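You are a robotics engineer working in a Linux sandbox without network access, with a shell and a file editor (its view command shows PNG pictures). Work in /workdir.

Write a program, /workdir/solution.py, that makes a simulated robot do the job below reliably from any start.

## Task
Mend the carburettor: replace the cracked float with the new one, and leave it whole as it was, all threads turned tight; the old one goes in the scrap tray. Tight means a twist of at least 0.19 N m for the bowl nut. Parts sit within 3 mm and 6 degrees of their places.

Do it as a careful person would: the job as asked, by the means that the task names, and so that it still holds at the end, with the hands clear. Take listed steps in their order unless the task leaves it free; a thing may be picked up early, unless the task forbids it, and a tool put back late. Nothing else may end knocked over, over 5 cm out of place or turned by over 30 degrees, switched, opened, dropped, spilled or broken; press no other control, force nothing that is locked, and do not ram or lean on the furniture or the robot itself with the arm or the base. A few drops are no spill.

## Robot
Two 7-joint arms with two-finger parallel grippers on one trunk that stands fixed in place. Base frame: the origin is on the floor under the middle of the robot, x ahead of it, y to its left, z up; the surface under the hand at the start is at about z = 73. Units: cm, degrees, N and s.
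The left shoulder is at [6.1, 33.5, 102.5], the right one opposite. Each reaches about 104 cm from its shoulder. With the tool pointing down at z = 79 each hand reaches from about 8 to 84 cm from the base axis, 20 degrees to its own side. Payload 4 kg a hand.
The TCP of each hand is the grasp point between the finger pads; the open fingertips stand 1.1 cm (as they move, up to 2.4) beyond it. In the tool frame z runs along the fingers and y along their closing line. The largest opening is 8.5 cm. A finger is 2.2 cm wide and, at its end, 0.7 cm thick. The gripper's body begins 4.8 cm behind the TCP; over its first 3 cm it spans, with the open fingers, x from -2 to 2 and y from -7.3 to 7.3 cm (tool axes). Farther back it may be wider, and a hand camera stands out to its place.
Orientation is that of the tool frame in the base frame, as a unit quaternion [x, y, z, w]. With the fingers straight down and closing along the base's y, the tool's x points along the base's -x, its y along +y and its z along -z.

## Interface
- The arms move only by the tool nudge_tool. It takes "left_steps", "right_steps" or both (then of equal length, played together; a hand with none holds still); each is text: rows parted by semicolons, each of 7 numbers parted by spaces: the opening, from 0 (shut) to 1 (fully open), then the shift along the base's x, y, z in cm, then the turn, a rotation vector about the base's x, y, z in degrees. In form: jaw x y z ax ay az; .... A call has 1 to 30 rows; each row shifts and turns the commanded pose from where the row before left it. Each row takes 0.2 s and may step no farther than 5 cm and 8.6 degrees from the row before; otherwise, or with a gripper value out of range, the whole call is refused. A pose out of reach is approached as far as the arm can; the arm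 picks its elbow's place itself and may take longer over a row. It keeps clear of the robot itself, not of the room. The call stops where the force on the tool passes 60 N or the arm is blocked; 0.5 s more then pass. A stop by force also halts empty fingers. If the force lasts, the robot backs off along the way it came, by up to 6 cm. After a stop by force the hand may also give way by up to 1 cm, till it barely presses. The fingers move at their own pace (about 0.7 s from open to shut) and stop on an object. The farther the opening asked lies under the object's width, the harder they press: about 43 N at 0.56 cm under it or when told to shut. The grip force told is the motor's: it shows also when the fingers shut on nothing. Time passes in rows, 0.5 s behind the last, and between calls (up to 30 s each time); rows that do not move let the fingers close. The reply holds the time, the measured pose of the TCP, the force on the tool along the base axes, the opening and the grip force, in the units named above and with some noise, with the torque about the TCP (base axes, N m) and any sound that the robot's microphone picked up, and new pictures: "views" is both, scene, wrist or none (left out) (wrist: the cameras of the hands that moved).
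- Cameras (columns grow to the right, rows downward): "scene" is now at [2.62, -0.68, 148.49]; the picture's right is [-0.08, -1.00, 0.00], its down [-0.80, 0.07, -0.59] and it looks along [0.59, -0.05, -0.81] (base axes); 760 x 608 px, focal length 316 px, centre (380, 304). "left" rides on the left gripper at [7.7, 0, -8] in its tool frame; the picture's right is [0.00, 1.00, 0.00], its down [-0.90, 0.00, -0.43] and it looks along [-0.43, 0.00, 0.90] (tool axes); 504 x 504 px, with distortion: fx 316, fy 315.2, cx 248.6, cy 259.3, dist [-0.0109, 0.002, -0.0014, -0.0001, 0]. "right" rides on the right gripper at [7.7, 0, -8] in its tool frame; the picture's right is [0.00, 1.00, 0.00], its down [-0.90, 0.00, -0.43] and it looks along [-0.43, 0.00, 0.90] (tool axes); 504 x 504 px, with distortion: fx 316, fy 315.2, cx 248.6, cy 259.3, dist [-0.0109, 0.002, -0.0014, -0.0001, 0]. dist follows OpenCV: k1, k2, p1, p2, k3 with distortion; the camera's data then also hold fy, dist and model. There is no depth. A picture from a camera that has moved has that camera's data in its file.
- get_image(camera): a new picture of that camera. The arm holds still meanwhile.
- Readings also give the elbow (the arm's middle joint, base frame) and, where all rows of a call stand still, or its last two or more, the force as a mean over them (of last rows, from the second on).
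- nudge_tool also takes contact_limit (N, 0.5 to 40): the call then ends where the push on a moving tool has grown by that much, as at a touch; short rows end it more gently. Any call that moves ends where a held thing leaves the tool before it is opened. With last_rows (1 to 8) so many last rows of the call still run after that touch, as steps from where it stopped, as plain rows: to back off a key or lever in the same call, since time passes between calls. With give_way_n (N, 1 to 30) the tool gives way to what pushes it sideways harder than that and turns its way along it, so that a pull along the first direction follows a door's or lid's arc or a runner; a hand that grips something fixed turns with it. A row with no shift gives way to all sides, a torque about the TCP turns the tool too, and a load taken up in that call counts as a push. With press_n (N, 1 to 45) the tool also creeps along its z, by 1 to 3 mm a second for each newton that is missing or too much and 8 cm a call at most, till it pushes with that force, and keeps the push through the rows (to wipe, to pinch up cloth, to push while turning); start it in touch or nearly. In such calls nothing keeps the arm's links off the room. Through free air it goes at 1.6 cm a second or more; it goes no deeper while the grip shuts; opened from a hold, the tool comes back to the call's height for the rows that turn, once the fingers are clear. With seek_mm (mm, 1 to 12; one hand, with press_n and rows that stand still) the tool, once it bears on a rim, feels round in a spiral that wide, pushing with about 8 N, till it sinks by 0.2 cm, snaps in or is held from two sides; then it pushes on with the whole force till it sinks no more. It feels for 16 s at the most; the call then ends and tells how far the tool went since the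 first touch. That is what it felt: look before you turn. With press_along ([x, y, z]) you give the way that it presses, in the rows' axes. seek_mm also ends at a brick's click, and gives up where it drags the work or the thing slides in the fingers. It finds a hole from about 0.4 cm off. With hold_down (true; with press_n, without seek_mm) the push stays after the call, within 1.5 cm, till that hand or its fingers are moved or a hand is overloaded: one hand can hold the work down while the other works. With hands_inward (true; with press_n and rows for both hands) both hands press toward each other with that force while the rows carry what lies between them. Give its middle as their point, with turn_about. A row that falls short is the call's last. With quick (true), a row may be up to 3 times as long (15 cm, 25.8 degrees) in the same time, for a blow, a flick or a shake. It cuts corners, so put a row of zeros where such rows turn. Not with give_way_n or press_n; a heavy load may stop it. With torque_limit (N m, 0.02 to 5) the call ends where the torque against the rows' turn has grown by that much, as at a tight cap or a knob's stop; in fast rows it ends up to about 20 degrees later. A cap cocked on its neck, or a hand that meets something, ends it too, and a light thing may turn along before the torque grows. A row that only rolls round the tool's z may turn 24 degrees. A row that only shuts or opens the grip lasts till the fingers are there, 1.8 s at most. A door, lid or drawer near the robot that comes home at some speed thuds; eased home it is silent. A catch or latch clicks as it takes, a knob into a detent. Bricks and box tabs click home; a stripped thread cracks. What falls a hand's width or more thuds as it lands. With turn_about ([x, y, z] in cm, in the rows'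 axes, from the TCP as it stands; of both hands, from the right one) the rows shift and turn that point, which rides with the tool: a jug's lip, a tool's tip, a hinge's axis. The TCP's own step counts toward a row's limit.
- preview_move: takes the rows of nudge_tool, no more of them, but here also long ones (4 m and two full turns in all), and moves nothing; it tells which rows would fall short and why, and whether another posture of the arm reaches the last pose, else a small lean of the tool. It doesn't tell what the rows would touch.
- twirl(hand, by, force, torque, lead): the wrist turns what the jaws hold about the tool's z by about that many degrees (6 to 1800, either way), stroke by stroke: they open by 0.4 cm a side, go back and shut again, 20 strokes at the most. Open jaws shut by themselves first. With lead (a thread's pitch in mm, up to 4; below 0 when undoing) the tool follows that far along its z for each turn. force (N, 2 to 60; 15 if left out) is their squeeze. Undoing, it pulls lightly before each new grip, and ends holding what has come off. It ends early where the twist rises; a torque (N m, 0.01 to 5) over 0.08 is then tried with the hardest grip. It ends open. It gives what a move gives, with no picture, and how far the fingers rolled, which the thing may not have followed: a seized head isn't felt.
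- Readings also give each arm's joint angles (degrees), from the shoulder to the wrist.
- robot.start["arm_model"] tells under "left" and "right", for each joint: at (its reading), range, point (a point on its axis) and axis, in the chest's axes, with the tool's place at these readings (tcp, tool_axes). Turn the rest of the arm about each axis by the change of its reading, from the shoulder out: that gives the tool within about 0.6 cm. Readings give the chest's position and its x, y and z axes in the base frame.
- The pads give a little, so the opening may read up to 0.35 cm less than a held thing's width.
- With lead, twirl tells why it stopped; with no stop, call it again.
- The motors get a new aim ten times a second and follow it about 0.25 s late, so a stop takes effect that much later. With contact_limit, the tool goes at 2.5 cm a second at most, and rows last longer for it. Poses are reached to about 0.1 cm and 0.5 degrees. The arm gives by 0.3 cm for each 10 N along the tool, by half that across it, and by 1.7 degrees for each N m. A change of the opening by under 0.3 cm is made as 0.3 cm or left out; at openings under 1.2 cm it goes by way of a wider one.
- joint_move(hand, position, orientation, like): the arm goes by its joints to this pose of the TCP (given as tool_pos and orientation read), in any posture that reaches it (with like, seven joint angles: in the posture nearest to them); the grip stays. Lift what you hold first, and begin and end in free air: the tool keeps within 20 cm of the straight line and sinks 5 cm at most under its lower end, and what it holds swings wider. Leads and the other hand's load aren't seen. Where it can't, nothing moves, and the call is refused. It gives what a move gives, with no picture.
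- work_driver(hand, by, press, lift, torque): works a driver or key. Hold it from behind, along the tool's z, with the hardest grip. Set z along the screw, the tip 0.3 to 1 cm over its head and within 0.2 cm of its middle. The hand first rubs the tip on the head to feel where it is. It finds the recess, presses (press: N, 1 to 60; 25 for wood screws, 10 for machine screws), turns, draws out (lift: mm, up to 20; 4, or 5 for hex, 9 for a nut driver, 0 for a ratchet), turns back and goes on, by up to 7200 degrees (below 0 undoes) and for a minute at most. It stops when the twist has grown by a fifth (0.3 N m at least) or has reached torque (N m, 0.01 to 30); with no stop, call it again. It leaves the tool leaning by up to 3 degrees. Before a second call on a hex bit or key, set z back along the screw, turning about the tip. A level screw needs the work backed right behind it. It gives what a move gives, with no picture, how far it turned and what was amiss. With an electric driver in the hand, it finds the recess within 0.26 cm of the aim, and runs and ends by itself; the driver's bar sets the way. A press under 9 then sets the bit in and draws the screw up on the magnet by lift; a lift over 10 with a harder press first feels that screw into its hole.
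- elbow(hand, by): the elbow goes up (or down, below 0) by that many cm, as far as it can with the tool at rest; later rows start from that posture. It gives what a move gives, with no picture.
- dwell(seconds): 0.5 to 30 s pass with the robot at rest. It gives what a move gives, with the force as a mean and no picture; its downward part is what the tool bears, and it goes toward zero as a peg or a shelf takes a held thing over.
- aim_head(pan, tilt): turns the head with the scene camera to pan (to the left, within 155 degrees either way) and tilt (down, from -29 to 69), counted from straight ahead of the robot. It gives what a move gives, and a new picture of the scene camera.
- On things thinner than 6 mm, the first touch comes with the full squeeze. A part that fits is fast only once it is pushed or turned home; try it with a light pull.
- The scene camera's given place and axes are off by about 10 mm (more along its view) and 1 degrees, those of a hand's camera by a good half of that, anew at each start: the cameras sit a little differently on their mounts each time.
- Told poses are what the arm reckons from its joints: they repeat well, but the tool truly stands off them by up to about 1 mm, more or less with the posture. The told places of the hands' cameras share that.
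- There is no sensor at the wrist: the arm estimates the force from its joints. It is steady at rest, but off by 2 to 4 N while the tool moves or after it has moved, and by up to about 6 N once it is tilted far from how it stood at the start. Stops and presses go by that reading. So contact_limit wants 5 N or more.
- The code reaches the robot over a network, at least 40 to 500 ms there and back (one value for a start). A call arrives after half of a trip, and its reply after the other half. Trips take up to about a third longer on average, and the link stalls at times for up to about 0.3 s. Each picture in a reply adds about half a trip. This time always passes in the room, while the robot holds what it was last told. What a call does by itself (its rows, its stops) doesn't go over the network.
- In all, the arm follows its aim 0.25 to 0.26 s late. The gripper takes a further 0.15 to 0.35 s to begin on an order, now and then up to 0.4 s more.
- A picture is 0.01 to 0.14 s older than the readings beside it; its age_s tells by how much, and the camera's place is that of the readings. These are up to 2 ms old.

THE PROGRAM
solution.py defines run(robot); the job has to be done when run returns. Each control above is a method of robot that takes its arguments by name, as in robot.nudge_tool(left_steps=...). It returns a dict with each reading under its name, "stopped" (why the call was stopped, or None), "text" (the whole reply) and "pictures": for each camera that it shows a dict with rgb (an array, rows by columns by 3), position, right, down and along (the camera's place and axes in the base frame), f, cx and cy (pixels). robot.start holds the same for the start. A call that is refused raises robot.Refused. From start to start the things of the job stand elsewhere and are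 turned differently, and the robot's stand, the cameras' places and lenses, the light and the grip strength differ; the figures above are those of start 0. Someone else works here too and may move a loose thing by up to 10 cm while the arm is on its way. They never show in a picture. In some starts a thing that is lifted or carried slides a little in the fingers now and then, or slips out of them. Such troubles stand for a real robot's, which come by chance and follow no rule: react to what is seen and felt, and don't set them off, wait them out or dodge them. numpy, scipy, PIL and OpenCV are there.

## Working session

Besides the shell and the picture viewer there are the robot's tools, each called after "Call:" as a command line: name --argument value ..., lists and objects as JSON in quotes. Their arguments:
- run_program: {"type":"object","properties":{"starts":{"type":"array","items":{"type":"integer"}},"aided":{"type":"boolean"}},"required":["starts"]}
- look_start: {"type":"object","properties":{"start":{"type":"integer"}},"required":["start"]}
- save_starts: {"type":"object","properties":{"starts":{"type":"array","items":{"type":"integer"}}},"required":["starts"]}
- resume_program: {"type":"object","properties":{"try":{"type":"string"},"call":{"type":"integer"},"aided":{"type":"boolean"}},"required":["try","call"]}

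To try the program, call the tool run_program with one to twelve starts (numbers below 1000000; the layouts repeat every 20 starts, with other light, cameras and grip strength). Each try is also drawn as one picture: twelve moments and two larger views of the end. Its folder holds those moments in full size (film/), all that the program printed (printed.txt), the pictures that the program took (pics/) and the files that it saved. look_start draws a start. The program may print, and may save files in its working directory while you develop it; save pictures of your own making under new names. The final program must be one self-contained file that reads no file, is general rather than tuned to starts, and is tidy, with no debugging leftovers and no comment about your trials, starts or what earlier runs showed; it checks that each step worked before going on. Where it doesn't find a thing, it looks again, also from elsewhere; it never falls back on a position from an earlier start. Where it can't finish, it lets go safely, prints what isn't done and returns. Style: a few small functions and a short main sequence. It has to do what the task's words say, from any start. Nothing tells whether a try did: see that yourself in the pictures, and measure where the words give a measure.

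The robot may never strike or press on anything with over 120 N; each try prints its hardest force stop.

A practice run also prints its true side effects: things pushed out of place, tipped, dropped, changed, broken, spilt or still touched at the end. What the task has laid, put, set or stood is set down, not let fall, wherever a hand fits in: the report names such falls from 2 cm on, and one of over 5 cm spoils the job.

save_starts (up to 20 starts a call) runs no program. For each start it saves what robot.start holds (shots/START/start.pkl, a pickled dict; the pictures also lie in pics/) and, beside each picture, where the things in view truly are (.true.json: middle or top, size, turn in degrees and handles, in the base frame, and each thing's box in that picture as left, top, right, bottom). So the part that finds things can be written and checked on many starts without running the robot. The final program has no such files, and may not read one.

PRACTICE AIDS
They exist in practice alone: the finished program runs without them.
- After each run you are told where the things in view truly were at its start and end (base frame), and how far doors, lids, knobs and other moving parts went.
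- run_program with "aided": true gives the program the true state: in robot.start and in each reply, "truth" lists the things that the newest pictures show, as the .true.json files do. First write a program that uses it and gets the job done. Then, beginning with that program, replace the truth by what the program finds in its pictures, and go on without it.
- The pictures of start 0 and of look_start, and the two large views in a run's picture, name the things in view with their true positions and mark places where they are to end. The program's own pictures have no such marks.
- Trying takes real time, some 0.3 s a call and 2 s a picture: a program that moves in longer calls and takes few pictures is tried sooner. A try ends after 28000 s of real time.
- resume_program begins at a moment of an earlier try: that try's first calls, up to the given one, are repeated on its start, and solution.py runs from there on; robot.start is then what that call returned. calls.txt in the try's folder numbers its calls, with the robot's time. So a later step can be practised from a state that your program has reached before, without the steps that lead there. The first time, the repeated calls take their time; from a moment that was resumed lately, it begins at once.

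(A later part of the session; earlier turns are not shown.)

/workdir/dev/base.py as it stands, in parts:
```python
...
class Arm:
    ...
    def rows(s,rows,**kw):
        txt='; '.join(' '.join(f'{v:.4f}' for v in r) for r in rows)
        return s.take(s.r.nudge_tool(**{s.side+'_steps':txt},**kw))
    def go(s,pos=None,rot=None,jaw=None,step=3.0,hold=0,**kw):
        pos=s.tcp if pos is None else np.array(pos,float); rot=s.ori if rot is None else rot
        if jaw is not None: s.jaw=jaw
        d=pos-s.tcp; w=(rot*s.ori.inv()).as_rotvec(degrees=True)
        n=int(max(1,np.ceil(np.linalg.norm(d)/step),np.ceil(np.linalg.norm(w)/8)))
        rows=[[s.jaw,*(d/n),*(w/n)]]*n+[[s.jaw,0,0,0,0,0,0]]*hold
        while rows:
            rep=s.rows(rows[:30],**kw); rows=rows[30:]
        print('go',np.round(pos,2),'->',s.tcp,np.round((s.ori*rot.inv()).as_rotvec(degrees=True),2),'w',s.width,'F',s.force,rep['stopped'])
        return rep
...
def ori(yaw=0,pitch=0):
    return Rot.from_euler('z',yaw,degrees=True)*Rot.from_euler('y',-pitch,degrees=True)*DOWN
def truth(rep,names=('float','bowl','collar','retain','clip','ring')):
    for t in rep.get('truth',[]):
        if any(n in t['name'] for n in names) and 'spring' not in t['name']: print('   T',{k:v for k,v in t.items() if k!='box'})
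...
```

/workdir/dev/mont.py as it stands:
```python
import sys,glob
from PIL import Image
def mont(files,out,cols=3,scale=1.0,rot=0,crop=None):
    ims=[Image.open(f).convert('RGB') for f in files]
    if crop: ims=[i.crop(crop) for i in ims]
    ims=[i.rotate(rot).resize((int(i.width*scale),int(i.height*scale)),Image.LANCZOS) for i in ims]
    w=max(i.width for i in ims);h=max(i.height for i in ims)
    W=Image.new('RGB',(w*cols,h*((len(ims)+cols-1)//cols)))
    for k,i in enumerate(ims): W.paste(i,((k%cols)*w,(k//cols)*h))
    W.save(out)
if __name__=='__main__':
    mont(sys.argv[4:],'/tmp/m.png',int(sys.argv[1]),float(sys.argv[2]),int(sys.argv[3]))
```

```bash
cd /workdir; tail -6 runs/006_start0/calls.txt; cat dev/base.py > solution.py; cat >> solution.py <<'EOF'
def st(R,robot,tag):
    r=R.rep
    rep=robot.get_image(camera='right')
    print(tag,'t',r['t'],R.tcp,'w',R.width,r['right_gripper_force'],'F',R.force,r['stopped']); truth(rep)
def run(robot):
    R=Arm(robot,'right'); R.jaw=0
    R.go([59.2,-5,90],ori(),step=1); st(R,robot,'up')
    R.go([46,-12,88],ori()); R.go([46,-12,77],ori()); 
    R.rows([[0,0,0,-.1,0,0,0]]*30,contact_limit=6); st(R,robot,'down')
    R.rows([[.5,0,0,0,0,0,0]]*2); R.jaw=.5
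    R.go([46,-12,88],ori(),jaw=.5); st(R,robot,'nut on bench')
    R.go([59.2,-5,88],ori(),jaw=.9); st(R,robot,'over')
    R.go([59.2,-5,82.3],ori(),step=1); 
    R.jaw=0;R.rows([[0]*7]*3); st(R,robot,'grip')
    for k in range(3):
        R.rows([[0,0,0,.2,0,0,0]]*2+[[0]*7]*2); print(R.tcp,R.force)
    R.go([59.2,-5,91],ori(),step=1); st(R,robot,'bowl up')
    R.go([46,-2,88],ori()); R.go([46,-2,78.5],ori()); 
    R.rows([[0,0,0,-.1,0,0,0]]*30,contact_limit=6); st(R,robot,'down')
    R.rows([[.9,0,0,0,0,0,0]]*2); R.jaw=.9
    R.go([46,-2,88],ori()); st(R,robot,'bowl on bench')
    R.go([59.2,-5,88],ori()); st(R,robot,'over')
    R.go([55,-5,85],ori(0,20)); st(R,robot,'side')
    R.go([55,-5,82],ori(0,45)); st(R,robot,'side')
    robot.get_image(camera='scene')
EOF
```

```text
84 187.0 s get_image
85 189.0 s nudge_tool
86 191.8 s nudge_tool
87 191.9 s get_image
88 193.5 s nudge_tool
89 193.7 s get_image
```

Call:
resume_program --try "runs/006_start0" --call 87 --aided true

```text
start 0: the program ran to its end; ended at 241 s after 33 calls; force stops 0; side effects: none; picture: runs/007_start0/film.png
truly, at the start (base frame, cm): new float middle [70.4, -9.2, 74.0], turned 51.0 degrees; float bowl middle [59.2, -5.0, 80.7], turned -90.0 degrees; bowl nut middle [59.2, -5.0, 83.6], turned -90.0 degrees; scrap tray top [71.2, 7.0, 73.4], turned -90.0 degrees; flange nut middle [57.9, 21.0, 74.8], turned -90.0 degrees; stem seal middle [57.9, 25.5, 74.8], turned -90.0 degrees; variator boss middle [56.7, -26.0, 74.9], turned -90.0 degrees; outer valve spring middle [63.6, 25.0, 75.9], turned -90.0 degrees; spring seat middle [57.9, 30.3, 75.2], turned -90.0 degrees; inner valve spring middle [63.6, 30.3, 75.9], turned -90.0 degrees; plate slide middle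 [62.2, -25.9, 73.8], turned -90.0 degrees; rocker carrier middle [69.5, 23.2, 75.1], turned -90.0 degrees; scrap tray middle [71.2, 7.0, 74.2], turned -90.0 degrees
truly, at the end (base frame, cm): new float middle [70.4, -9.2, 74.0], turned 51.0 degrees; float bowl middle [46.0, -1.9, 75.2], turned -90.0 degrees; jet baffle middle [59.2, -5.0, 81.9], turned -90.0 degrees; bowl nut middle [46.0, -11.9, 73.7], turned -83.0 degrees; cracked float middle [59.2, -5.0, 80.1], turned -90.0 degrees; scrap tray top [71.2, 7.0, 73.4], turned -90.0 degrees; scrap tray middle [71.2, 7.0, 74.2], turned -90.0 degrees; variator boss middle [56.7, -26.0, 74.9], turned -90.0 degrees; plate slide middle [62.2, -25.9, 73.8], turned -90.0 degrees; plate slide middle [66.7, -25.9, 73.8], turned -90.0 degrees; flange nut middle [57.9, 21.0, 74.8], turned -90.0 degrees; plate slide middle [71.2, -25.9, 73.8], turned -90.0 degrees; stem seal middle [57.9, 25.5, 74.8], turned -90.0 degrees; outer valve spring middle [63.6, 25.0, 75.9], turned -90.0 degrees; rocker carrier middle [69.5, 23.2, 75.1], turned -90.0 degrees; leaflet middle [91.7, -3.5, 86.3], turned -90.0 degrees
 'float bowl', 'centre': [46.0, -1.9, 75.2], 'size': [5.4, 5.4, 4.4], 'yaw': -90.0, 'tilt': 0, 'foot_top_z': [73.0, 77.4]}
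   T {'name': 'bowl nut', 'centre': [46.0, -11.9, 73.7], 'size': [2.8, 2.8, 1.4], 'yaw': -83.0, 'tilt': 0, 'foot_top_z': [73.0, 74.4]}
   T {'name': 'cracked float', 'centre': [59.2, -5.0, 80.1], 'size': [4.0, 4.0, 2.1], 'yaw': -90.0, 'tilt': 0, 'foot_top_z': [79.1, 81.2]}
go [59.2 -5.  88. ] -> [59.25 -4.99 87.98] [ 0.11  0.23 -0.11] w 7.65 F [-0.8  0.4  0.7] None
over t 236.4 [59.25 -4.99 87.98] w 7.65 0.1 F [-0.8  0.4  0.7] None
   T {'name': 'new float', 'centre': [70.4, -9.2, 74.0], 'size': [4.0, 4.0, 2.1], 'yaw': 51.0, 'tilt': 0, 'foot_top_z': [73.0, 75.1]}
   T {'name': 'float bowl', 'centre': [46.0, -1.9, 75.2], 'size': [5.4, 5.4, 4.4], 'yaw': -90.0, 'tilt': 0, 'foot_top_z': [73.0, 77.4]}
   T {'name': 'bowl nut', 'centre': [46.0, -11.9, 73.7], 'size': [2.8, 2.8, 1.4], 'yaw': -83.0, 'tilt': 0, 'foot_top_z': [73.0, 74.4]}
   T {'name': 'cracked float', 'centre': [59.2, -5.0, 80.1], 'size': [4.0, 4.0, 2.1], 'yaw': -90.0, 'tilt': 0, 'foot_top_z': [79.1, 81.2]}
go [55. -5. 85.] -> [55.01 -5.07 85.07] [-0.25 -0.39  0.07] w 7.65 F [0.2 0.1 1. ] None
side t 238.0 [55.01 -5.07 85.07] w 7.65 0.0 F [0.2 0.1 1. ] None
   T {'name': 'new float', 'centre': [70.4, -9.2, 74.0], 'size': [4.0, 4.0, 2.1], 'yaw': 51.0, 'tilt': 0, 'foot_top_z': [73.0, 75.1]}
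   T {'name': 'float bowl', 'centre': [46.0, -1.9, 75.2], 'size': [5.4, 5.4, 4.4], 'yaw': -90.0, 'tilt': 0, 'foot_top_z': [73.0, 77.4]}
   T {'name': 'bowl nut', 'centre': [46.0, -11.9, 73.7], 'size': [2.8, 2.8, 1.4], 'yaw': -83.0, 'tilt': 0, 'foot_top_z': [73.0, 74.4]}
   T {'name': 'cracked float', 'centre': [59.2, -5.0, 80.1], 'size': [4.0, 4.0, 2.1], 'yaw': -90.0, 'tilt': 0, 'foot_top_z': [79.1, 81.2]}
go [55. -5. 82.] -> [54.95 -4.9  82.  ] [0.17 0.08 0.19] w 7.65 F [-1.3  1.5  0.7] None
side t 239.8 [54.95 -4.9  82.  ] w 7.65 0.1 F [-1.3  1.5  0.7] None
   T {'name': 'new float', 'centre': [70.4, -9.2, 74.0], 'size': [4.0, 4.0, 2.1], 'yaw': 51.0, 'tilt': 0, 'foot_top_z': [73.0, 75.1]}
   T {'name': 'float bowl', 'centre': [46.0, -1.9, 75.2], 'size': [5.4, 5.4, 4.4], 'yaw': -90.0, 'tilt': 0, 'foot_top_z': [73.0, 77.4]}
   T {'name': 'bowl nut', 'centre': [46.0, -11.9, 73.7], 'size': [2.8, 2.8, 1.4], 'yaw': -83.0, 'tilt': 0, 'foot_top_z': [73.0, 74.4]}
   T {'name': 'cracked float', 'centre': [59.2, -5.0, 80.1], 'size': [4.0, 4.0, 2.1], 'yaw': -90.0, 'tilt': 0, 'foot_top_z': [79.1, 81.2]}
```

```bash
cd /workdir; d=$(ls -d runs/* | tail -1); cat $d/printed.txt | cut -c1-200 | grep -v "new float" | head -60; python3 dev/mont.py 4 1 180 $(ls $d/pics/*right.png | tail -12)
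```

```text
go [59.2 -5.  90. ] -> [59.23 -4.95 89.97] [-0.23  0.34  0.  ] w 2.72 F [ 0.5  0.7 -1.6] None
up t 193.5 [59.23 -4.95 89.97] w 2.72 42.9 F [ 0.5  0.7 -1.6] None
   T {'name': 'float bowl', 'centre': [59.2, -5.0, 80.7], 'size': [5.4, 5.4, 4.4], 'yaw': -90.0, 'tilt': 0, 'foot_top_z': [78.5, 82.9]}
   T {'name': 'bowl nut', 'centre': [59.3, -5.0, 88.2], 'size': [2.8, 2.8, 1.4], 'yaw': -83.0, 'tilt': 0, 'foot_top_z': [87.5, 88.9]}
go [ 46. -12.  88.] -> [ 45.96 -12.03  87.99] [ 0.   -0.23  0.  ] w 2.72 F [ 0.3  0.  -0.2] None
go [ 46. -12.  77.] -> [ 46.05 -12.    77.04] [ 0.   -0.23  0.  ] w 2.72 F [ 1.8  0.7 -0.7] None
down t 202.6 [ 46.02 -11.98  75.52] w 2.72 43.5 F [1.3 0.7 1.8] stopped in row 19 (right hand): the force on the tool changed by as much as was asked; the commanded pose now lies on the row's line, as
   T {'name': 'float bowl', 'centre': [59.2, -5.0, 80.7], 'size': [5.4, 5.4, 4.4], 'yaw': -90.0, 'tilt': 0, 'foot_top_z': [78.5, 82.9]}
   T {'name': 'bowl nut', 'centre': [46.0, -11.9, 73.7], 'size': [2.8, 2.8, 1.4], 'yaw': -83.0, 'tilt': 0, 'foot_top_z': [73.0, 74.4]}
go [ 46. -12.  88.] -> [ 46.04 -12.1   88.05] [0.11 0.23 0.  ] w 4.22 F [0.8 0.2 1. ] None
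nut on bench t 207.1 [ 46.04 -12.1   88.05] w 4.22 0.0 F [0.8 0.2 1. ] None
   T {'name': 'float bowl', 'centre': [59.2, -5.0, 80.7], 'size': [5.4, 5.4, 4.4], 'yaw': -90.0, 'tilt': 0, 'foot_top_z': [78.5, 82.9]}
   T {'name': 'bowl nut', 'centre': [46.0, -11.9, 73.7], 'size': [2.8, 2.8, 1.4], 'yaw': -83.0, 'tilt': 0, 'foot_top_z': [73.0, 74.4]}
go [59.2 -5.  88. ] -> [59.17 -4.96 87.92] [0.   0.34 0.  ] w 7.72 F [0.9 0.8 0.4] None
over t 209.3 [59.17 -4.96 87.92] w 7.72 0.2 F [0.9 0.8 0.4] None
   T {'name': 'float bowl', 'centre': [59.2, -5.0, 80.7], 'size': [5.4, 5.4, 4.4], 'yaw': -90.0, 'tilt': 0, 'foot_top_z': [78.5, 82.9]}
   T {'name': 'bowl nut', 'centre': [46.0, -11.9, 73.7], 'size': [2.8, 2.8, 1.4], 'yaw': -83.0, 'tilt': 0, 'foot_top_z': [73.0, 74.4]}
go [59.2 -5.  82.3] -> [59.26 -5.06 82.26] [ 0.   -0.23  0.11] w 7.72 F [0.6 0.6 0.6] None
grip t 213.6 [59.24 -5.02 82.29] w 5.37 42.1 F [0.7 0.7 0.5] None
   T {'name': 'float bowl', 'centre': [59.2, -5.0, 80.7], 'size': [5.4, 5.4, 4.4], 'yaw': -90.0, 'tilt': 0, 'foot_top_z': [78.5, 82.9]}
   T {'name': 'bowl nut', 'centre': [46.0, -11.9, 73.7], 'size': [2.8, 2.8, 1.4], 'yaw': -83.0, 'tilt': 0, 'foot_top_z': [73.0, 74.4]}
[59.22 -5.04 82.65] [ 2.2  0.5 -0.4]
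[59.19 -5.04 83.08] [ 1.3  2.  -0.3]
[59.25 -5.07 83.54] [ 1.4 -0.3 -0.2]
go [59.2 -5.  91. ] -> [59.16 -4.96 90.94] [ 0.   -0.23  0.11] w 5.37 F [ 0.2  0.7 -0.9] None
bowl up t 220.7 [59.16 -4.96 90.94] w 5.37 42.8 F [ 0.2  0.7 -0.9] None
   T {'name': 'float bowl', 'centre': [59.1, -4.9, 89.3], 'size': [5.4, 5.4, 4.4], 'yaw': -90.0, 'tilt': 0, 'foot_top_z': [87.1, 91.6]}
   T {'name': 'bowl nut', 'centre': [46.0, -11.9, 73.7], 'size': [2.8, 2.8, 1.4], 'yaw': -83.0, 'tilt': 0, 'foot_top_z': [73.0, 74.4]}
   T {'name': 'cracked float', 'centre': [59.2, -5.0, 80.1], 'size': [4.0, 4.0, 2.1], 'yaw': -90.0, 'tilt': 0, 'foot_top_z': [79.1, 81.2]}
go [46. -2. 88.] -> [46.   -2.   88.06] [ 0.    0.11 -0.11] w 5.37 F [ 1.6 -0.1  1.1] None
go [46.  -2.  78.5] -> [46.1  -2.02 78.51] [ 0.    0.23 -0.11] w 5.37 F [-0.6 -0.6 -1.1] None
down t 229.9 [46.03 -1.98 76.79] w 5.37 42.4 F [-0.5 -0.2  2. ] stopped in row 21 (right hand): the force on the tool changed by as much as was asked; the commanded pose now lies on the row's line, as
   T {'name': 'float bowl', 'centre': [46.0, -1.9, 75.2], 'size': [5.4, 5.4, 4.4], 'yaw': -90.0, 'tilt': 0, 'foot_top_z': [73.0, 77.4]}
   T {'name': 'bowl nut', 'centre': [46.0, -11.9, 73.7], 'size': [2.8, 2.8, 1.4], 'yaw': -83.0, 'tilt': 0, 'foot_top_z': [73.0, 74.4]}
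go [46. -2. 88.] -> [45.94 -2.   87.99] [ 0.11 -0.11 -0.11] w 7.65 F [-0.2  0.8  1.7] None
bowl on bench t 234.4 [45.94 -2.   87.99] w 7.65 0.0 F [-0.2  0.8  1.7] None
   T {'name': 'float bowl', 'centre': [46.0, -1.9, 75.2], 'size': [5.4, 5.4, 4.4], 'yaw': -90.0, 'tilt': 0, 'foot_top_z': [73.0, 77.4]}
   T {'name': 'bowl nut', 'centre': [46.0, -11.9, 73.7], 'size': [2.8, 2.8, 1.4], 'yaw': -83.0, 'tilt': 0, 'foot_top_z': [73.0, 74.4]}
   T {'name': 'cracked float', 'centre': [59.2, -5.0, 80.1], 'size': [4.0, 4.0, 2.1], 'yaw': -90.0, 'tilt': 0, 'foot_top_z': [79.1, 81.2]}
go [59.2 -5.  88. ] -> [59.25 -4.99 87.98] [ 0.11  0.23 -0.11] w 7.65 F [-0.8  0.4  0.7] None
over t 236.4 [59.25 -4.99 87.98] w 7.65 0.1 F [-0.8  0.4  0.7] None
   T {'name': 'float bowl', 'centre': [46.0, -1.9, 75.2], 'size': [5.4, 5.4, 4.4], 'yaw': -90.0, 'tilt': 0, 'foot_top_z': [73.0, 77.4]}
   T {'name': 'bowl nut', 'centre': [46.0, -11.9, 73.7], 'size': [2.8, 2.8, 1.4], 'yaw': -83.0, 'tilt': 0, 'foot_top_z': [73.0, 74.4]}
   T {'name': 'cracked float', 'centre': [59.2, -5.0, 80.1], 'size': [4.0, 4.0, 2.1], 'yaw': -90.0, 'tilt': 0, 'foot_top_z': [79.1, 81.2]}
go [55. -5. 85.] -> [55.01 -5.07 85.07] [-0.25 -0.39  0.07] w 7.65 F [0.2 0.1 1. ] None
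side t 238.0 [55.01 -5.07 85.07] w 7.65 0.0 F [0.2 0.1 1. ] None
   T {'name': 'float bowl', 'centre': [46.0, -1.9, 75.2], 'size': [5.4, 5.4, 4.4], 'yaw': -90.0, 'tilt': 0, 'foot_top_z': [73.0, 77.4]}
   T {'name': 'bowl nut', 'centre': [46.0, -11.9, 73.7], 'size': [2.8, 2.8, 1.4], 'yaw': -83.0, 'tilt': 0, 'foot_top_z': [73.0, 74.4]}
   T {'name': 'cracked float', 'centre': [59.2, -5.0, 80.1], 'size': [4.0, 4.0, 2.1], 'yaw': -90.0, 'tilt': 0, 'foot_top_z': [79.1, 81.2]}
go [55. -5. 82.] -> [54.95 -4.9  82.  ] [0.17 0.08 0.19] w 7.65 F [-1.3  1.5  0.7] None
side t 239.8 [54.95 -4.9  82.  ] w 7.65 0.1 F [-1.3  1.5  0.7] None
   T {'name': 'float bowl', 'centre': [46.0, -1.9, 75.2], 'size': [5.4, 5.4, 4.4], 'yaw': -90.0, 'tilt': 0, 'foot_top_z': [73.0, 77.4]}
   T {'name': 'bowl nut', 'centre': [46.0, -11.9, 73.7], 'size': [2.8, 2.8, 1.4], 'yaw': -83.0, 'tilt': 0, 'foot_top_z': [73.0, 74.4]}
   T {'name': 'cracked float', 'centre': [59.2, -5.0, 80.1], 'size': [4.0, 4.0, 2.1], 'yaw': -90.0, 'tilt': 0, 'foot_top_z': [79.1, 81.2]}
```

View /tmp/m.png

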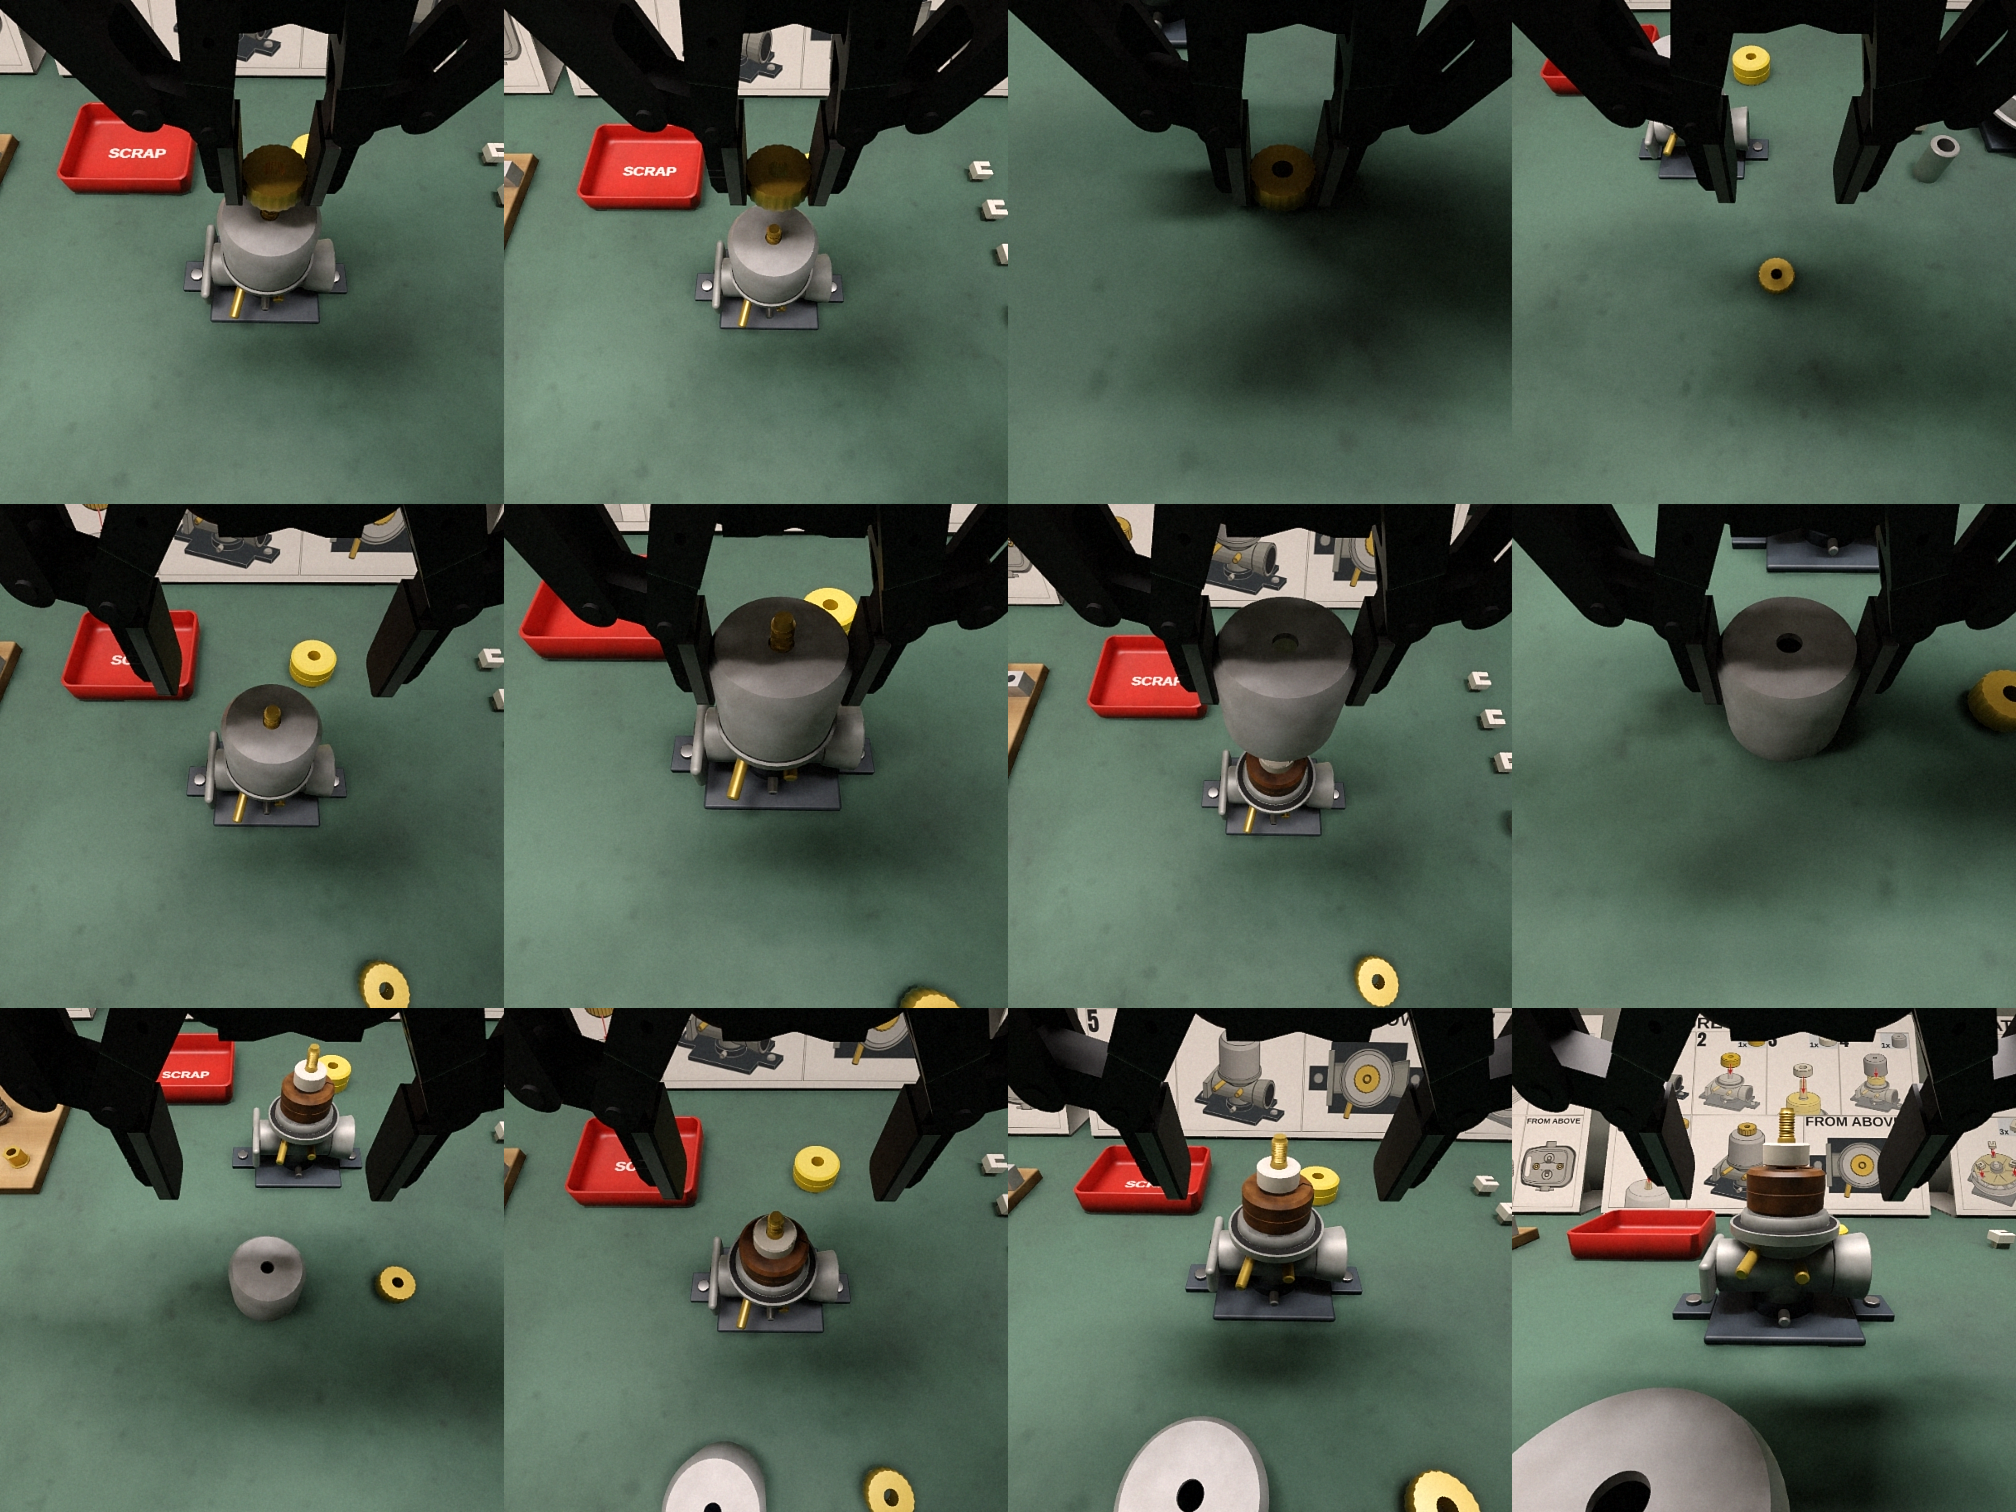

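```bash
cd /workdir; tail -1 runs/007_start0/calls.txt; python3 - <<'EOF'
s=open('dev/base.py').read()
i=s.index('def truth(')
s=s[:i]+'''def truth(rep,names=('float','bowl','baffle')):
    for t in rep.get('truth',[]):
        if any(n in t['name'] for n in names): print('   T',t['name'],t['centre'],t['size'],t['yaw'],t['tilt'],t['foot_top_z'])
def st(R,tag,names=()):
    r=R.rep
    rep=R.r.get_image(camera=R.side)
    print(tag,'t',r['t'],R.tcp,'w',R.width,r[R.side+'_gripper_force'],'F',R.force,(r['stopped'] or '')[:60]); truth(rep,names)
'''
s=s.replace("        print('go',","        if rep['stopped']: print('go',")
open('dev/base.py','w').write(s)
EOF
cat dev/base.py > solution.py; cat >> solution.py <<'EOF'
def down(R,z0,n=30,lim=6):
    R.go([*R.goal,z0],ori(),step=1); 
    R.rows([[R.jaw,0,0,-.1,0,0,0]]*n,contact_limit=lim)
def run(robot):
    R=Arm(robot,'right')
    R.go([59.2,-5,88],ori(),jaw=.45); st(R,'over',['baffle'])
    R.go([59.2,-5,83.9],ori(),step=1); 
    R.jaw=0;R.rows([[0]*7]*3); st(R,'grip',['baffle'])
    for k in range(5):
        R.rows([[0,0,0,.2,0,0,0]]*1+[[0]*7]*2); print(R.tcp,R.force)
    R.go([59.2,-5,88],ori(),step=1); st(R,'baffle up',['baffle'])
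    R.go([46,-20,88],ori()); R.goal=[46,-20]; down(R,77); st(R,'down',['baffle'])
    R.rows([[.45,0,0,0,0,0,0]]*2); R.jaw=.45
    R.go([46,-20,86],ori()); st(R,'baffle on bench',['baffle'])
    R.go([59.2,-5,88],ori(),jaw=.7); st(R,'over')
    R.go([59.2,-5,82],ori(),step=1); 
    R.jaw=0;R.rows([[0]*7]*3); st(R,'grip',['cracked'])
    for k in range(3):
        R.rows([[0,0,0,.2,0,0,0]]*1+[[0]*7]*2); print(R.tcp,R.force)
    R.go([59.2,-5,89],ori(),step=1); st(R,'float up',['cracked'])
    R.go([71.2,7,86],ori(0,10)); R.go([71.2,7,77.5],ori(0,10));R.rows([[R.jaw,0,0,-.1,0,0,0]]*30,contact_limit=6); st(R,'down',['cracked'])
    R.rows([[.6,0,0,0,0,0,0]]*2); R.jaw=.6
    R.go([71.2,7,88],ori(0,10)); st(R,'in tray',['cracked'])
    R.go([59.2,-5,88],ori(),jaw=1); st(R,'over')
    R.go([55,-5,85],ori(0,20)); st(R,'side')
    R.go([55,-5,82],ori(0,45)); st(R,'side')
    R.go([59.2,-5,90],ori()); R.go([70.4,-9.2,84],ori(),jaw=.7); st(R,'over new')
    R.go([70.4,-9.2,75.9],ori(),step=1); 
    R.jaw=0;R.rows([[0]*7]*3); st(R,'grip',['new'])
    R.go([70.4,-9.2,89],ori()); R.go([59.2,-5,88],ori());  R.go([59.2,-5,87.5],ori()); st(R,'above',['new'])
EOF
```

```text
120 240.4 s get_image
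```

Call:
resume_program --try "runs/007_start0" --call 120 --aided true

```text
start 0: the program ran to its end; ended at 315 s after 52 calls; force stops 0; side effects: carb float is still touched; picture: runs/008_start0/film.png
truly, at the start (base frame, cm): new float middle [70.4, -9.2, 74.0], turned 51.0 degrees; float bowl middle [59.2, -5.0, 80.7], turned -90.0 degrees; bowl nut middle [59.2, -5.0, 83.6], turned -90.0 degrees; scrap tray top [71.2, 7.0, 73.4], turned -90.0 degrees; flange nut middle [57.9, 21.0, 74.8], turned -90.0 degrees; stem seal middle [57.9, 25.5, 74.8], turned -90.0 degrees; variator boss middle [56.7, -26.0, 74.9], turned -90.0 degrees; outer valve spring middle [63.6, 25.0, 75.9], turned -90.0 degrees; spring seat middle [57.9, 30.3, 75.2], turned -90.0 degrees; inner valve spring middle [63.6, 30.3, 75.9], turned -90.0 degrees; plate slide middle [62.2, -25.9, 73.8], turned -90.0 degrees; rocker carrier middle [69.5, 23.2, 75.1], turned -90.0 degrees; scrap tray middle [71.2, 7.0, 74.2], turned -90.0 degrees
truly, at the end (base frame, cm): new float middle [59.1, -4.9, 85.7], turned 47.0 degrees; float bowl middle [46.0, -1.9, 75.2], turned -90.0 degrees; jet baffle middle [50.5, -22.5, 73.5], turned -36.0 degrees; bowl nut middle [46.0, -11.9, 73.7], turned -83.0 degrees; cracked float middle [71.3, 7.0, 74.4], turned -90.0 degrees; scrap tray top [71.2, 7.0, 73.4], turned -90.0 degrees; scrap tray middle [71.2, 7.0, 74.2], turned -90.0 degrees; variator boss middle [56.7, -26.0, 74.9], turned -90.0 degrees; plate slide middle [62.2, -25.9, 73.8], turned -90.0 degrees; plate slide middle [66.7, -25.9, 73.8], turned -90.0 degrees; plate slide middle [71.2, -25.9, 73.8], turned -90.0 degrees; flange nut middle [57.9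, 21.0, 74.8], turned -90.0 degrees; leaflet middle [91.7, -3.5, 86.3], turned -90.0 degrees; outer valve spring middle [63.6, 25.0, 75.9], turned -90.0 degrees; rocker carrier middle [69.5, 23.2, 75.1], turned -90.0 degrees; stem seal middle [57.9, 25.5, 74.8], turned -90.0 degrees
over t 242.9 [59.21 -4.99 88.01] w 3.84 0.0 F [-0.2 -0.1  0.1] 
   T jet baffle [59.2, -5.0, 81.9] [2.3, 2.2, 1.0] -90.0 0 [81.4, 82.4]
grip t 246.6 [59.16 -5.03 83.91] w 2.28 42.5 F [-0.3 -1.3  1.8] 
   T jet baffle [59.2, -5.0, 81.9] [2.3, 2.2, 1.0] -90.0 0 [81.4, 82.4]
[59.16 -5.03 83.91] [ 0.3 -1.5 -1.7]
[59.17 -5.03 83.91] [ 0.6 -1.4 -6.9]
[59.18 -4.97 84.78] [ 0.4 -2.6  0.3]
[59.18 -4.97 84.82] [ 0.9 -1.2  0.6]
[59.19 -4.96 84.92] [ 2.   0.2 -0.6]
baffle up t 254.9 [59.18 -4.96 88.02] w 2.28 42.3 F [0.6 0.1 0.5] 
   T jet baffle [59.2, -5.0, 86.0] [2.3, 2.2, 1.0] -89.0 1 [85.5, 86.6]
go [ 46. -20.  88.] -> [ 45.97 -20.1   88.07] [ 0.   -0.23  0.23] w 0.0 F [1.  0.  0.3] stopped in row 7 (right hand): the held thing left the tool; the commanded pose is now the measured one
down t 265.4 [ 46.   -20.02  75.4 ] w 0.0 30.4 F [-0.2  1.   0.6] stopped in row 21 (right hand): the force on the tool change
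baffle on bench t 269.1 [ 45.98 -19.99  86.02] w 3.81 0.2 F [0.  0.6 0.7] 
   T jet baffle [50.5, -22.5, 73.5] [2.3, 2.2, 1.0] -36.0 0 [73.0, 74.0]
over t 271.7 [59.19 -4.94 87.95] w 5.98 0.1 F [ 0.  -0.3  0.4] 
grip t 276.1 [59.2  -5.03 82.08] w 4.01 42.2 F [0.3 0.8 3.4] 
   T cracked float [59.2, -5.0, 80.2] [4.0, 4.0, 2.1] -90.0 0 [79.1, 81.2]
[59.18 -5.03 82.18] [0.4 0.5 0.5]
[59.21 -5.01 82.41] [0.2 0.3 0.1]
[59.2  -5.03 82.57] [ 0.1  1.4 -0.5]
float up t 282.5 [59.19 -4.95 89.15] w 4.01 42.2 F [0.4 0.4 0.8] 
   T cracked float [59.2, -4.9, 87.2] [4.0, 4.0, 2.1] -90.0 1 [86.1, 88.3]
down t 289.9 [71.18  7.   76.67] w 4.01 42.0 F [-0.3  1.3  0.9] stopped in row 14 (right hand): the force on the tool change
   T cracked float [71.5, 7.0, 74.8] [4.0, 4.0, 2.1] -90.0 10 [73.4, 76.2]
in tray t 293.8 [71.13  6.94 87.94] w 5.07 0.1 F [-1.1  0.   1.1] 
   T cracked float [71.3, 7.0, 74.4] [4.0, 4.0, 2.1] -90.0 0 [73.4, 75.5]
over t 297.0 [59.34 -4.87 87.99] w 8.53 0.1 F [1.1 0.4 0.7] 
side t 299.4 [54.93 -5.03 85.01] w 8.53 0.0 F [0.6 1.9 0.8] 
side t 301.4 [55.   -5.04 82.05] w 8.53 0.1 F [-2.2  0.7  1.4] 
over new t 305.6 [70.35 -9.15 84.01] w 5.92 0.0 F [0.6 0.8 1. ] 
grip t 310.4 [70.52 -9.34 75.91] w 3.94 42.6 F [0.9 0.3 1.1] 
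   T new float [70.4, -9.3, 74.1] [4.0, 4.0, 2.1] 51.0 0 [73.0, 75.1]
above t 315.0 [59.2  -4.91 87.51] w 3.88 40.5 F [-0.5  0.3  0.5] 
   T new float [59.1, -4.9, 85.7] [4.0, 4.0, 2.1] 47.0 0 [84.6, 86.7]
```

```bash
cd /workdir; d=$(ls -d runs/* | tail -1); tail -1 $d/calls.txt; python3 dev/mont.py 5 0.8 180 $(ls $d/pics/*right.png | tail -15)
```

```text
172 315.2 s get_image
```

View /tmp/m.png

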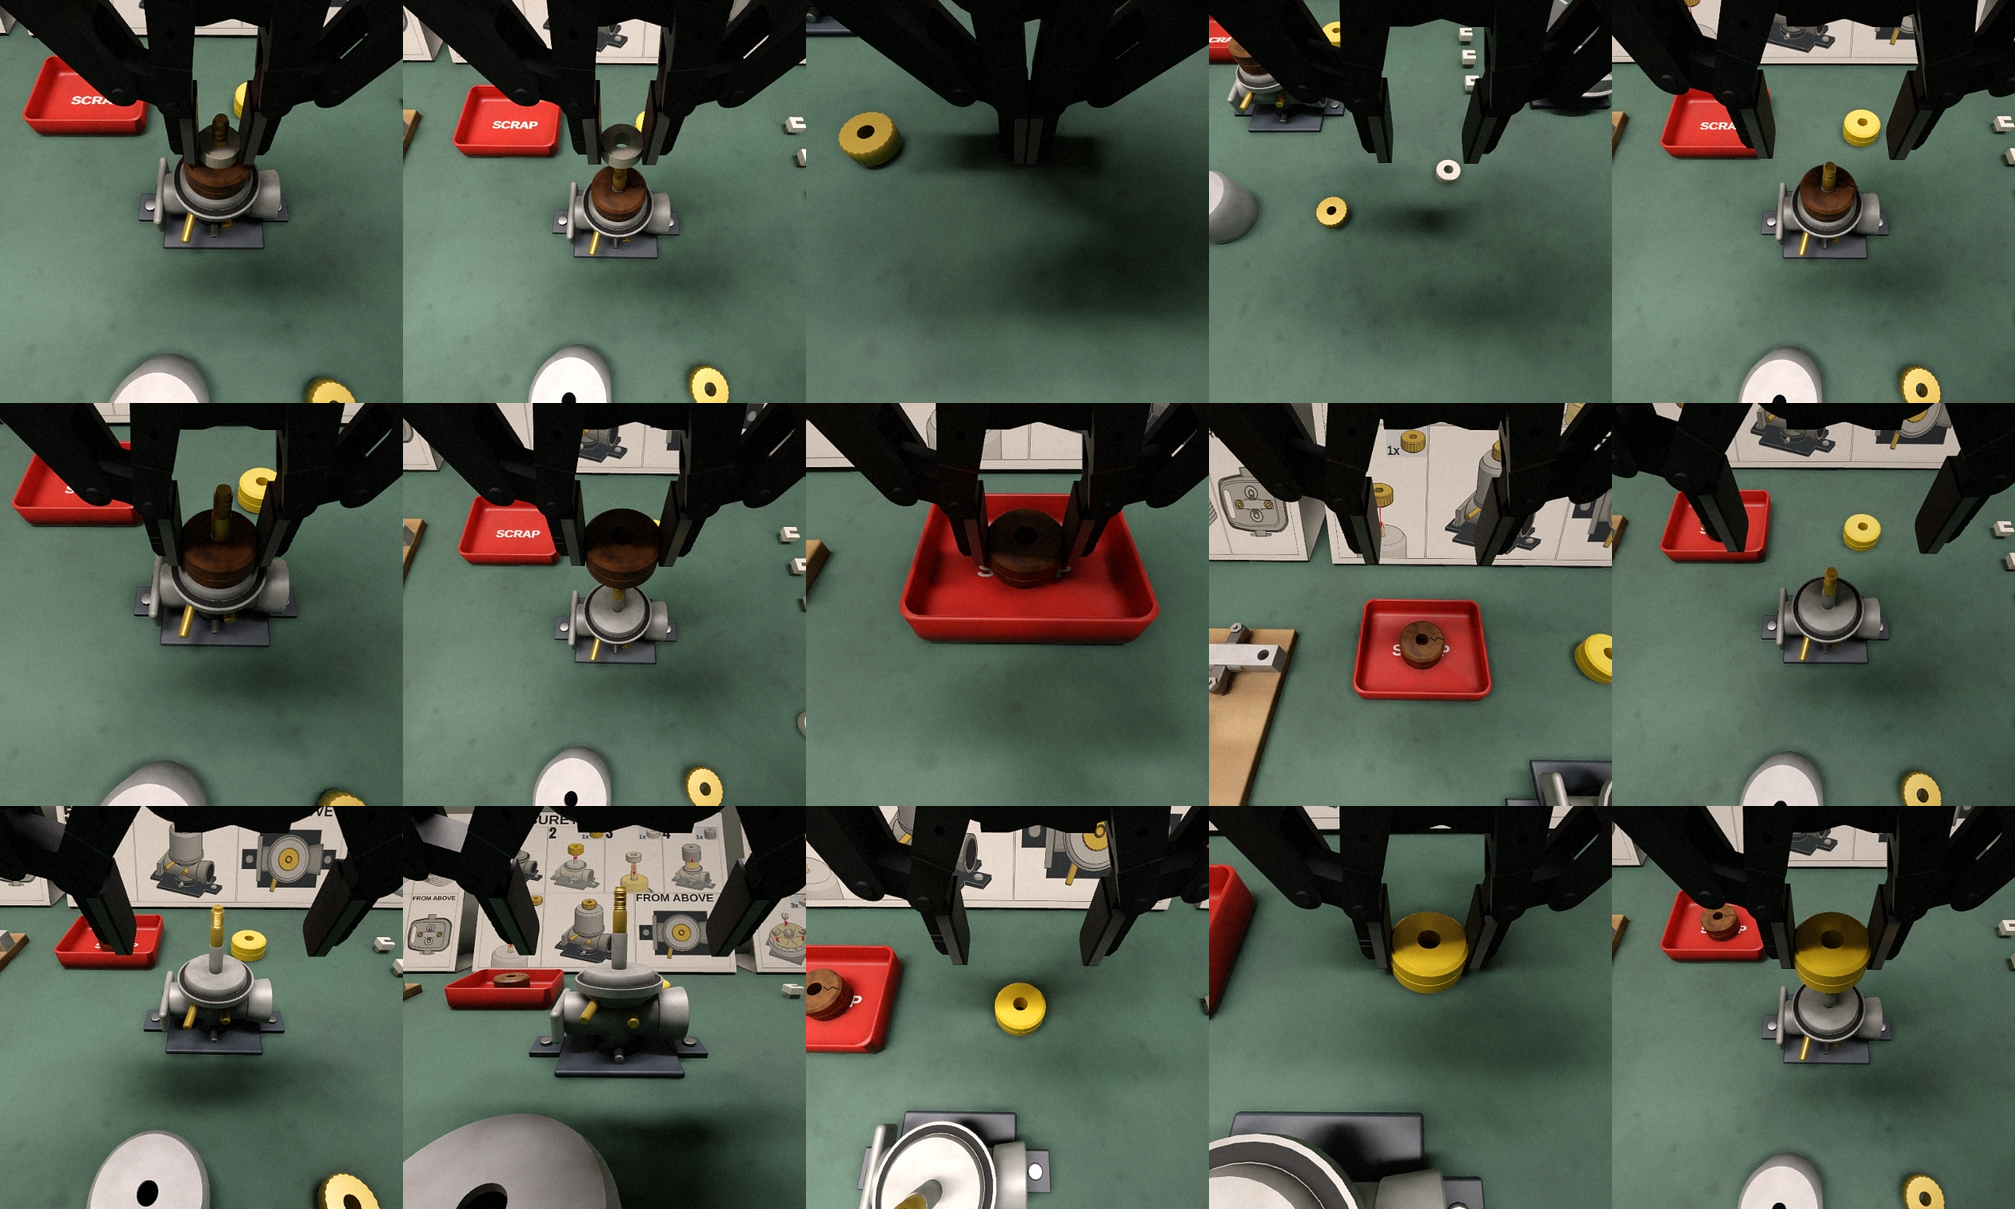

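```bash
cd /workdir; cat dev/base.py > solution.py; cat >> solution.py <<'EOF'
def tr(R,name):
    rep=R.r.get_image(camera=R.side)
    t=[t for t in rep['truth'] if t['name']==name][0]
    return np.array(t['centre'])
def lower(R,dz,lim=6,step=.1):
    n=int(round(dz/step))
    while n>0:
        R.rows([[R.jaw,0,0,-step,0,0,0]]*min(n,30),contact_limit=lim); n-=30
        if R.rep['stopped']: break
def run(robot):
    R=Arm(robot,'right'); R.jaw=0
    lower(R,7); st(R,'float on',['new'])
    R.jaw=.65;R.rows([[R.jaw,0,0,0,0,0,0]]*2)
    R.go([59.2,-5,88],ori()); st(R,'released',['new'])
    R.go([50.5,-22.5,88],ori(),jaw=.45); R.go([50.5,-22.5,80],ori(),jaw=.45);st(R,'over baffle',['baffle'])
    R.go([50.5,-22.5,75.5],ori(),step=1)
    R.jaw=0;R.rows([[0]*7]*3); st(R,'grip',['baffle'])
    R.go([50.5,-22.5,87.5],ori()); R.go([59.2,-5,87.5],ori()); R.go([59.2,-5,86.6],ori()); st(R,'above',['baffle'])
    c=tr(R,'jet baffle'); R.go(R.tcp+[59.2-c[0],-5-c[1],0],ori()); st(R,'above',['baffle'])
    lower(R,4); st(R,'baffle touch',['baffle'])
    for k in range(8):
        R.rows([[0,0,0,-.15,0,0,0]]*1+[[0]*7]*2); print(R.tcp,R.force,tr(R,'jet baffle'))
        if R.force[2]>25: break
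    R.jaw=.45;R.rows([[R.jaw,0,0,0,0,0,0]]*2)
    R.go([59.2,-5,90],ori()); st(R,'released',['baffle','new'])
    R.go([46,-1.9,88],ori(),jaw=.9); R.go([46,-1.9,77],ori())
    R.jaw=0;R.rows([[0]*7]*3); st(R,'grip',['float bowl'])
    R.go([46,-1.9,89],ori()); R.go([59.2,-5,89],ori()); st(R,'above',['float bowl'])
    c=tr(R,'float bowl'); R.go(R.tcp+[59.2-c[0],-5-c[1],0],ori()); st(R,'above',['float bowl'])
    lower(R,9); st(R,'bowl on',['float bowl'])
    R.jaw=.9;R.rows([[R.jaw,0,0,0,0,0,0]]*2)
    R.go([59.2,-5,88],ori()); st(R,'released',['float bowl'])
    R.go([46,-11.9,88],ori(),jaw=.5); R.go([46,-11.9,75.5],ori())
    R.jaw=0;R.rows([[0]*7]*3); st(R,'grip',['nut'])
    R.go([46,-11.9,87.5],ori()); R.go([59.2,-5,87.5],ori()); st(R,'above',['nut'])
    c=tr(R,'bowl nut'); R.go(R.tcp+[59.2-c[0],-5-c[1],-.5],ori()); st(R,'above',['nut'])
EOF
```

```text
(no output)
```

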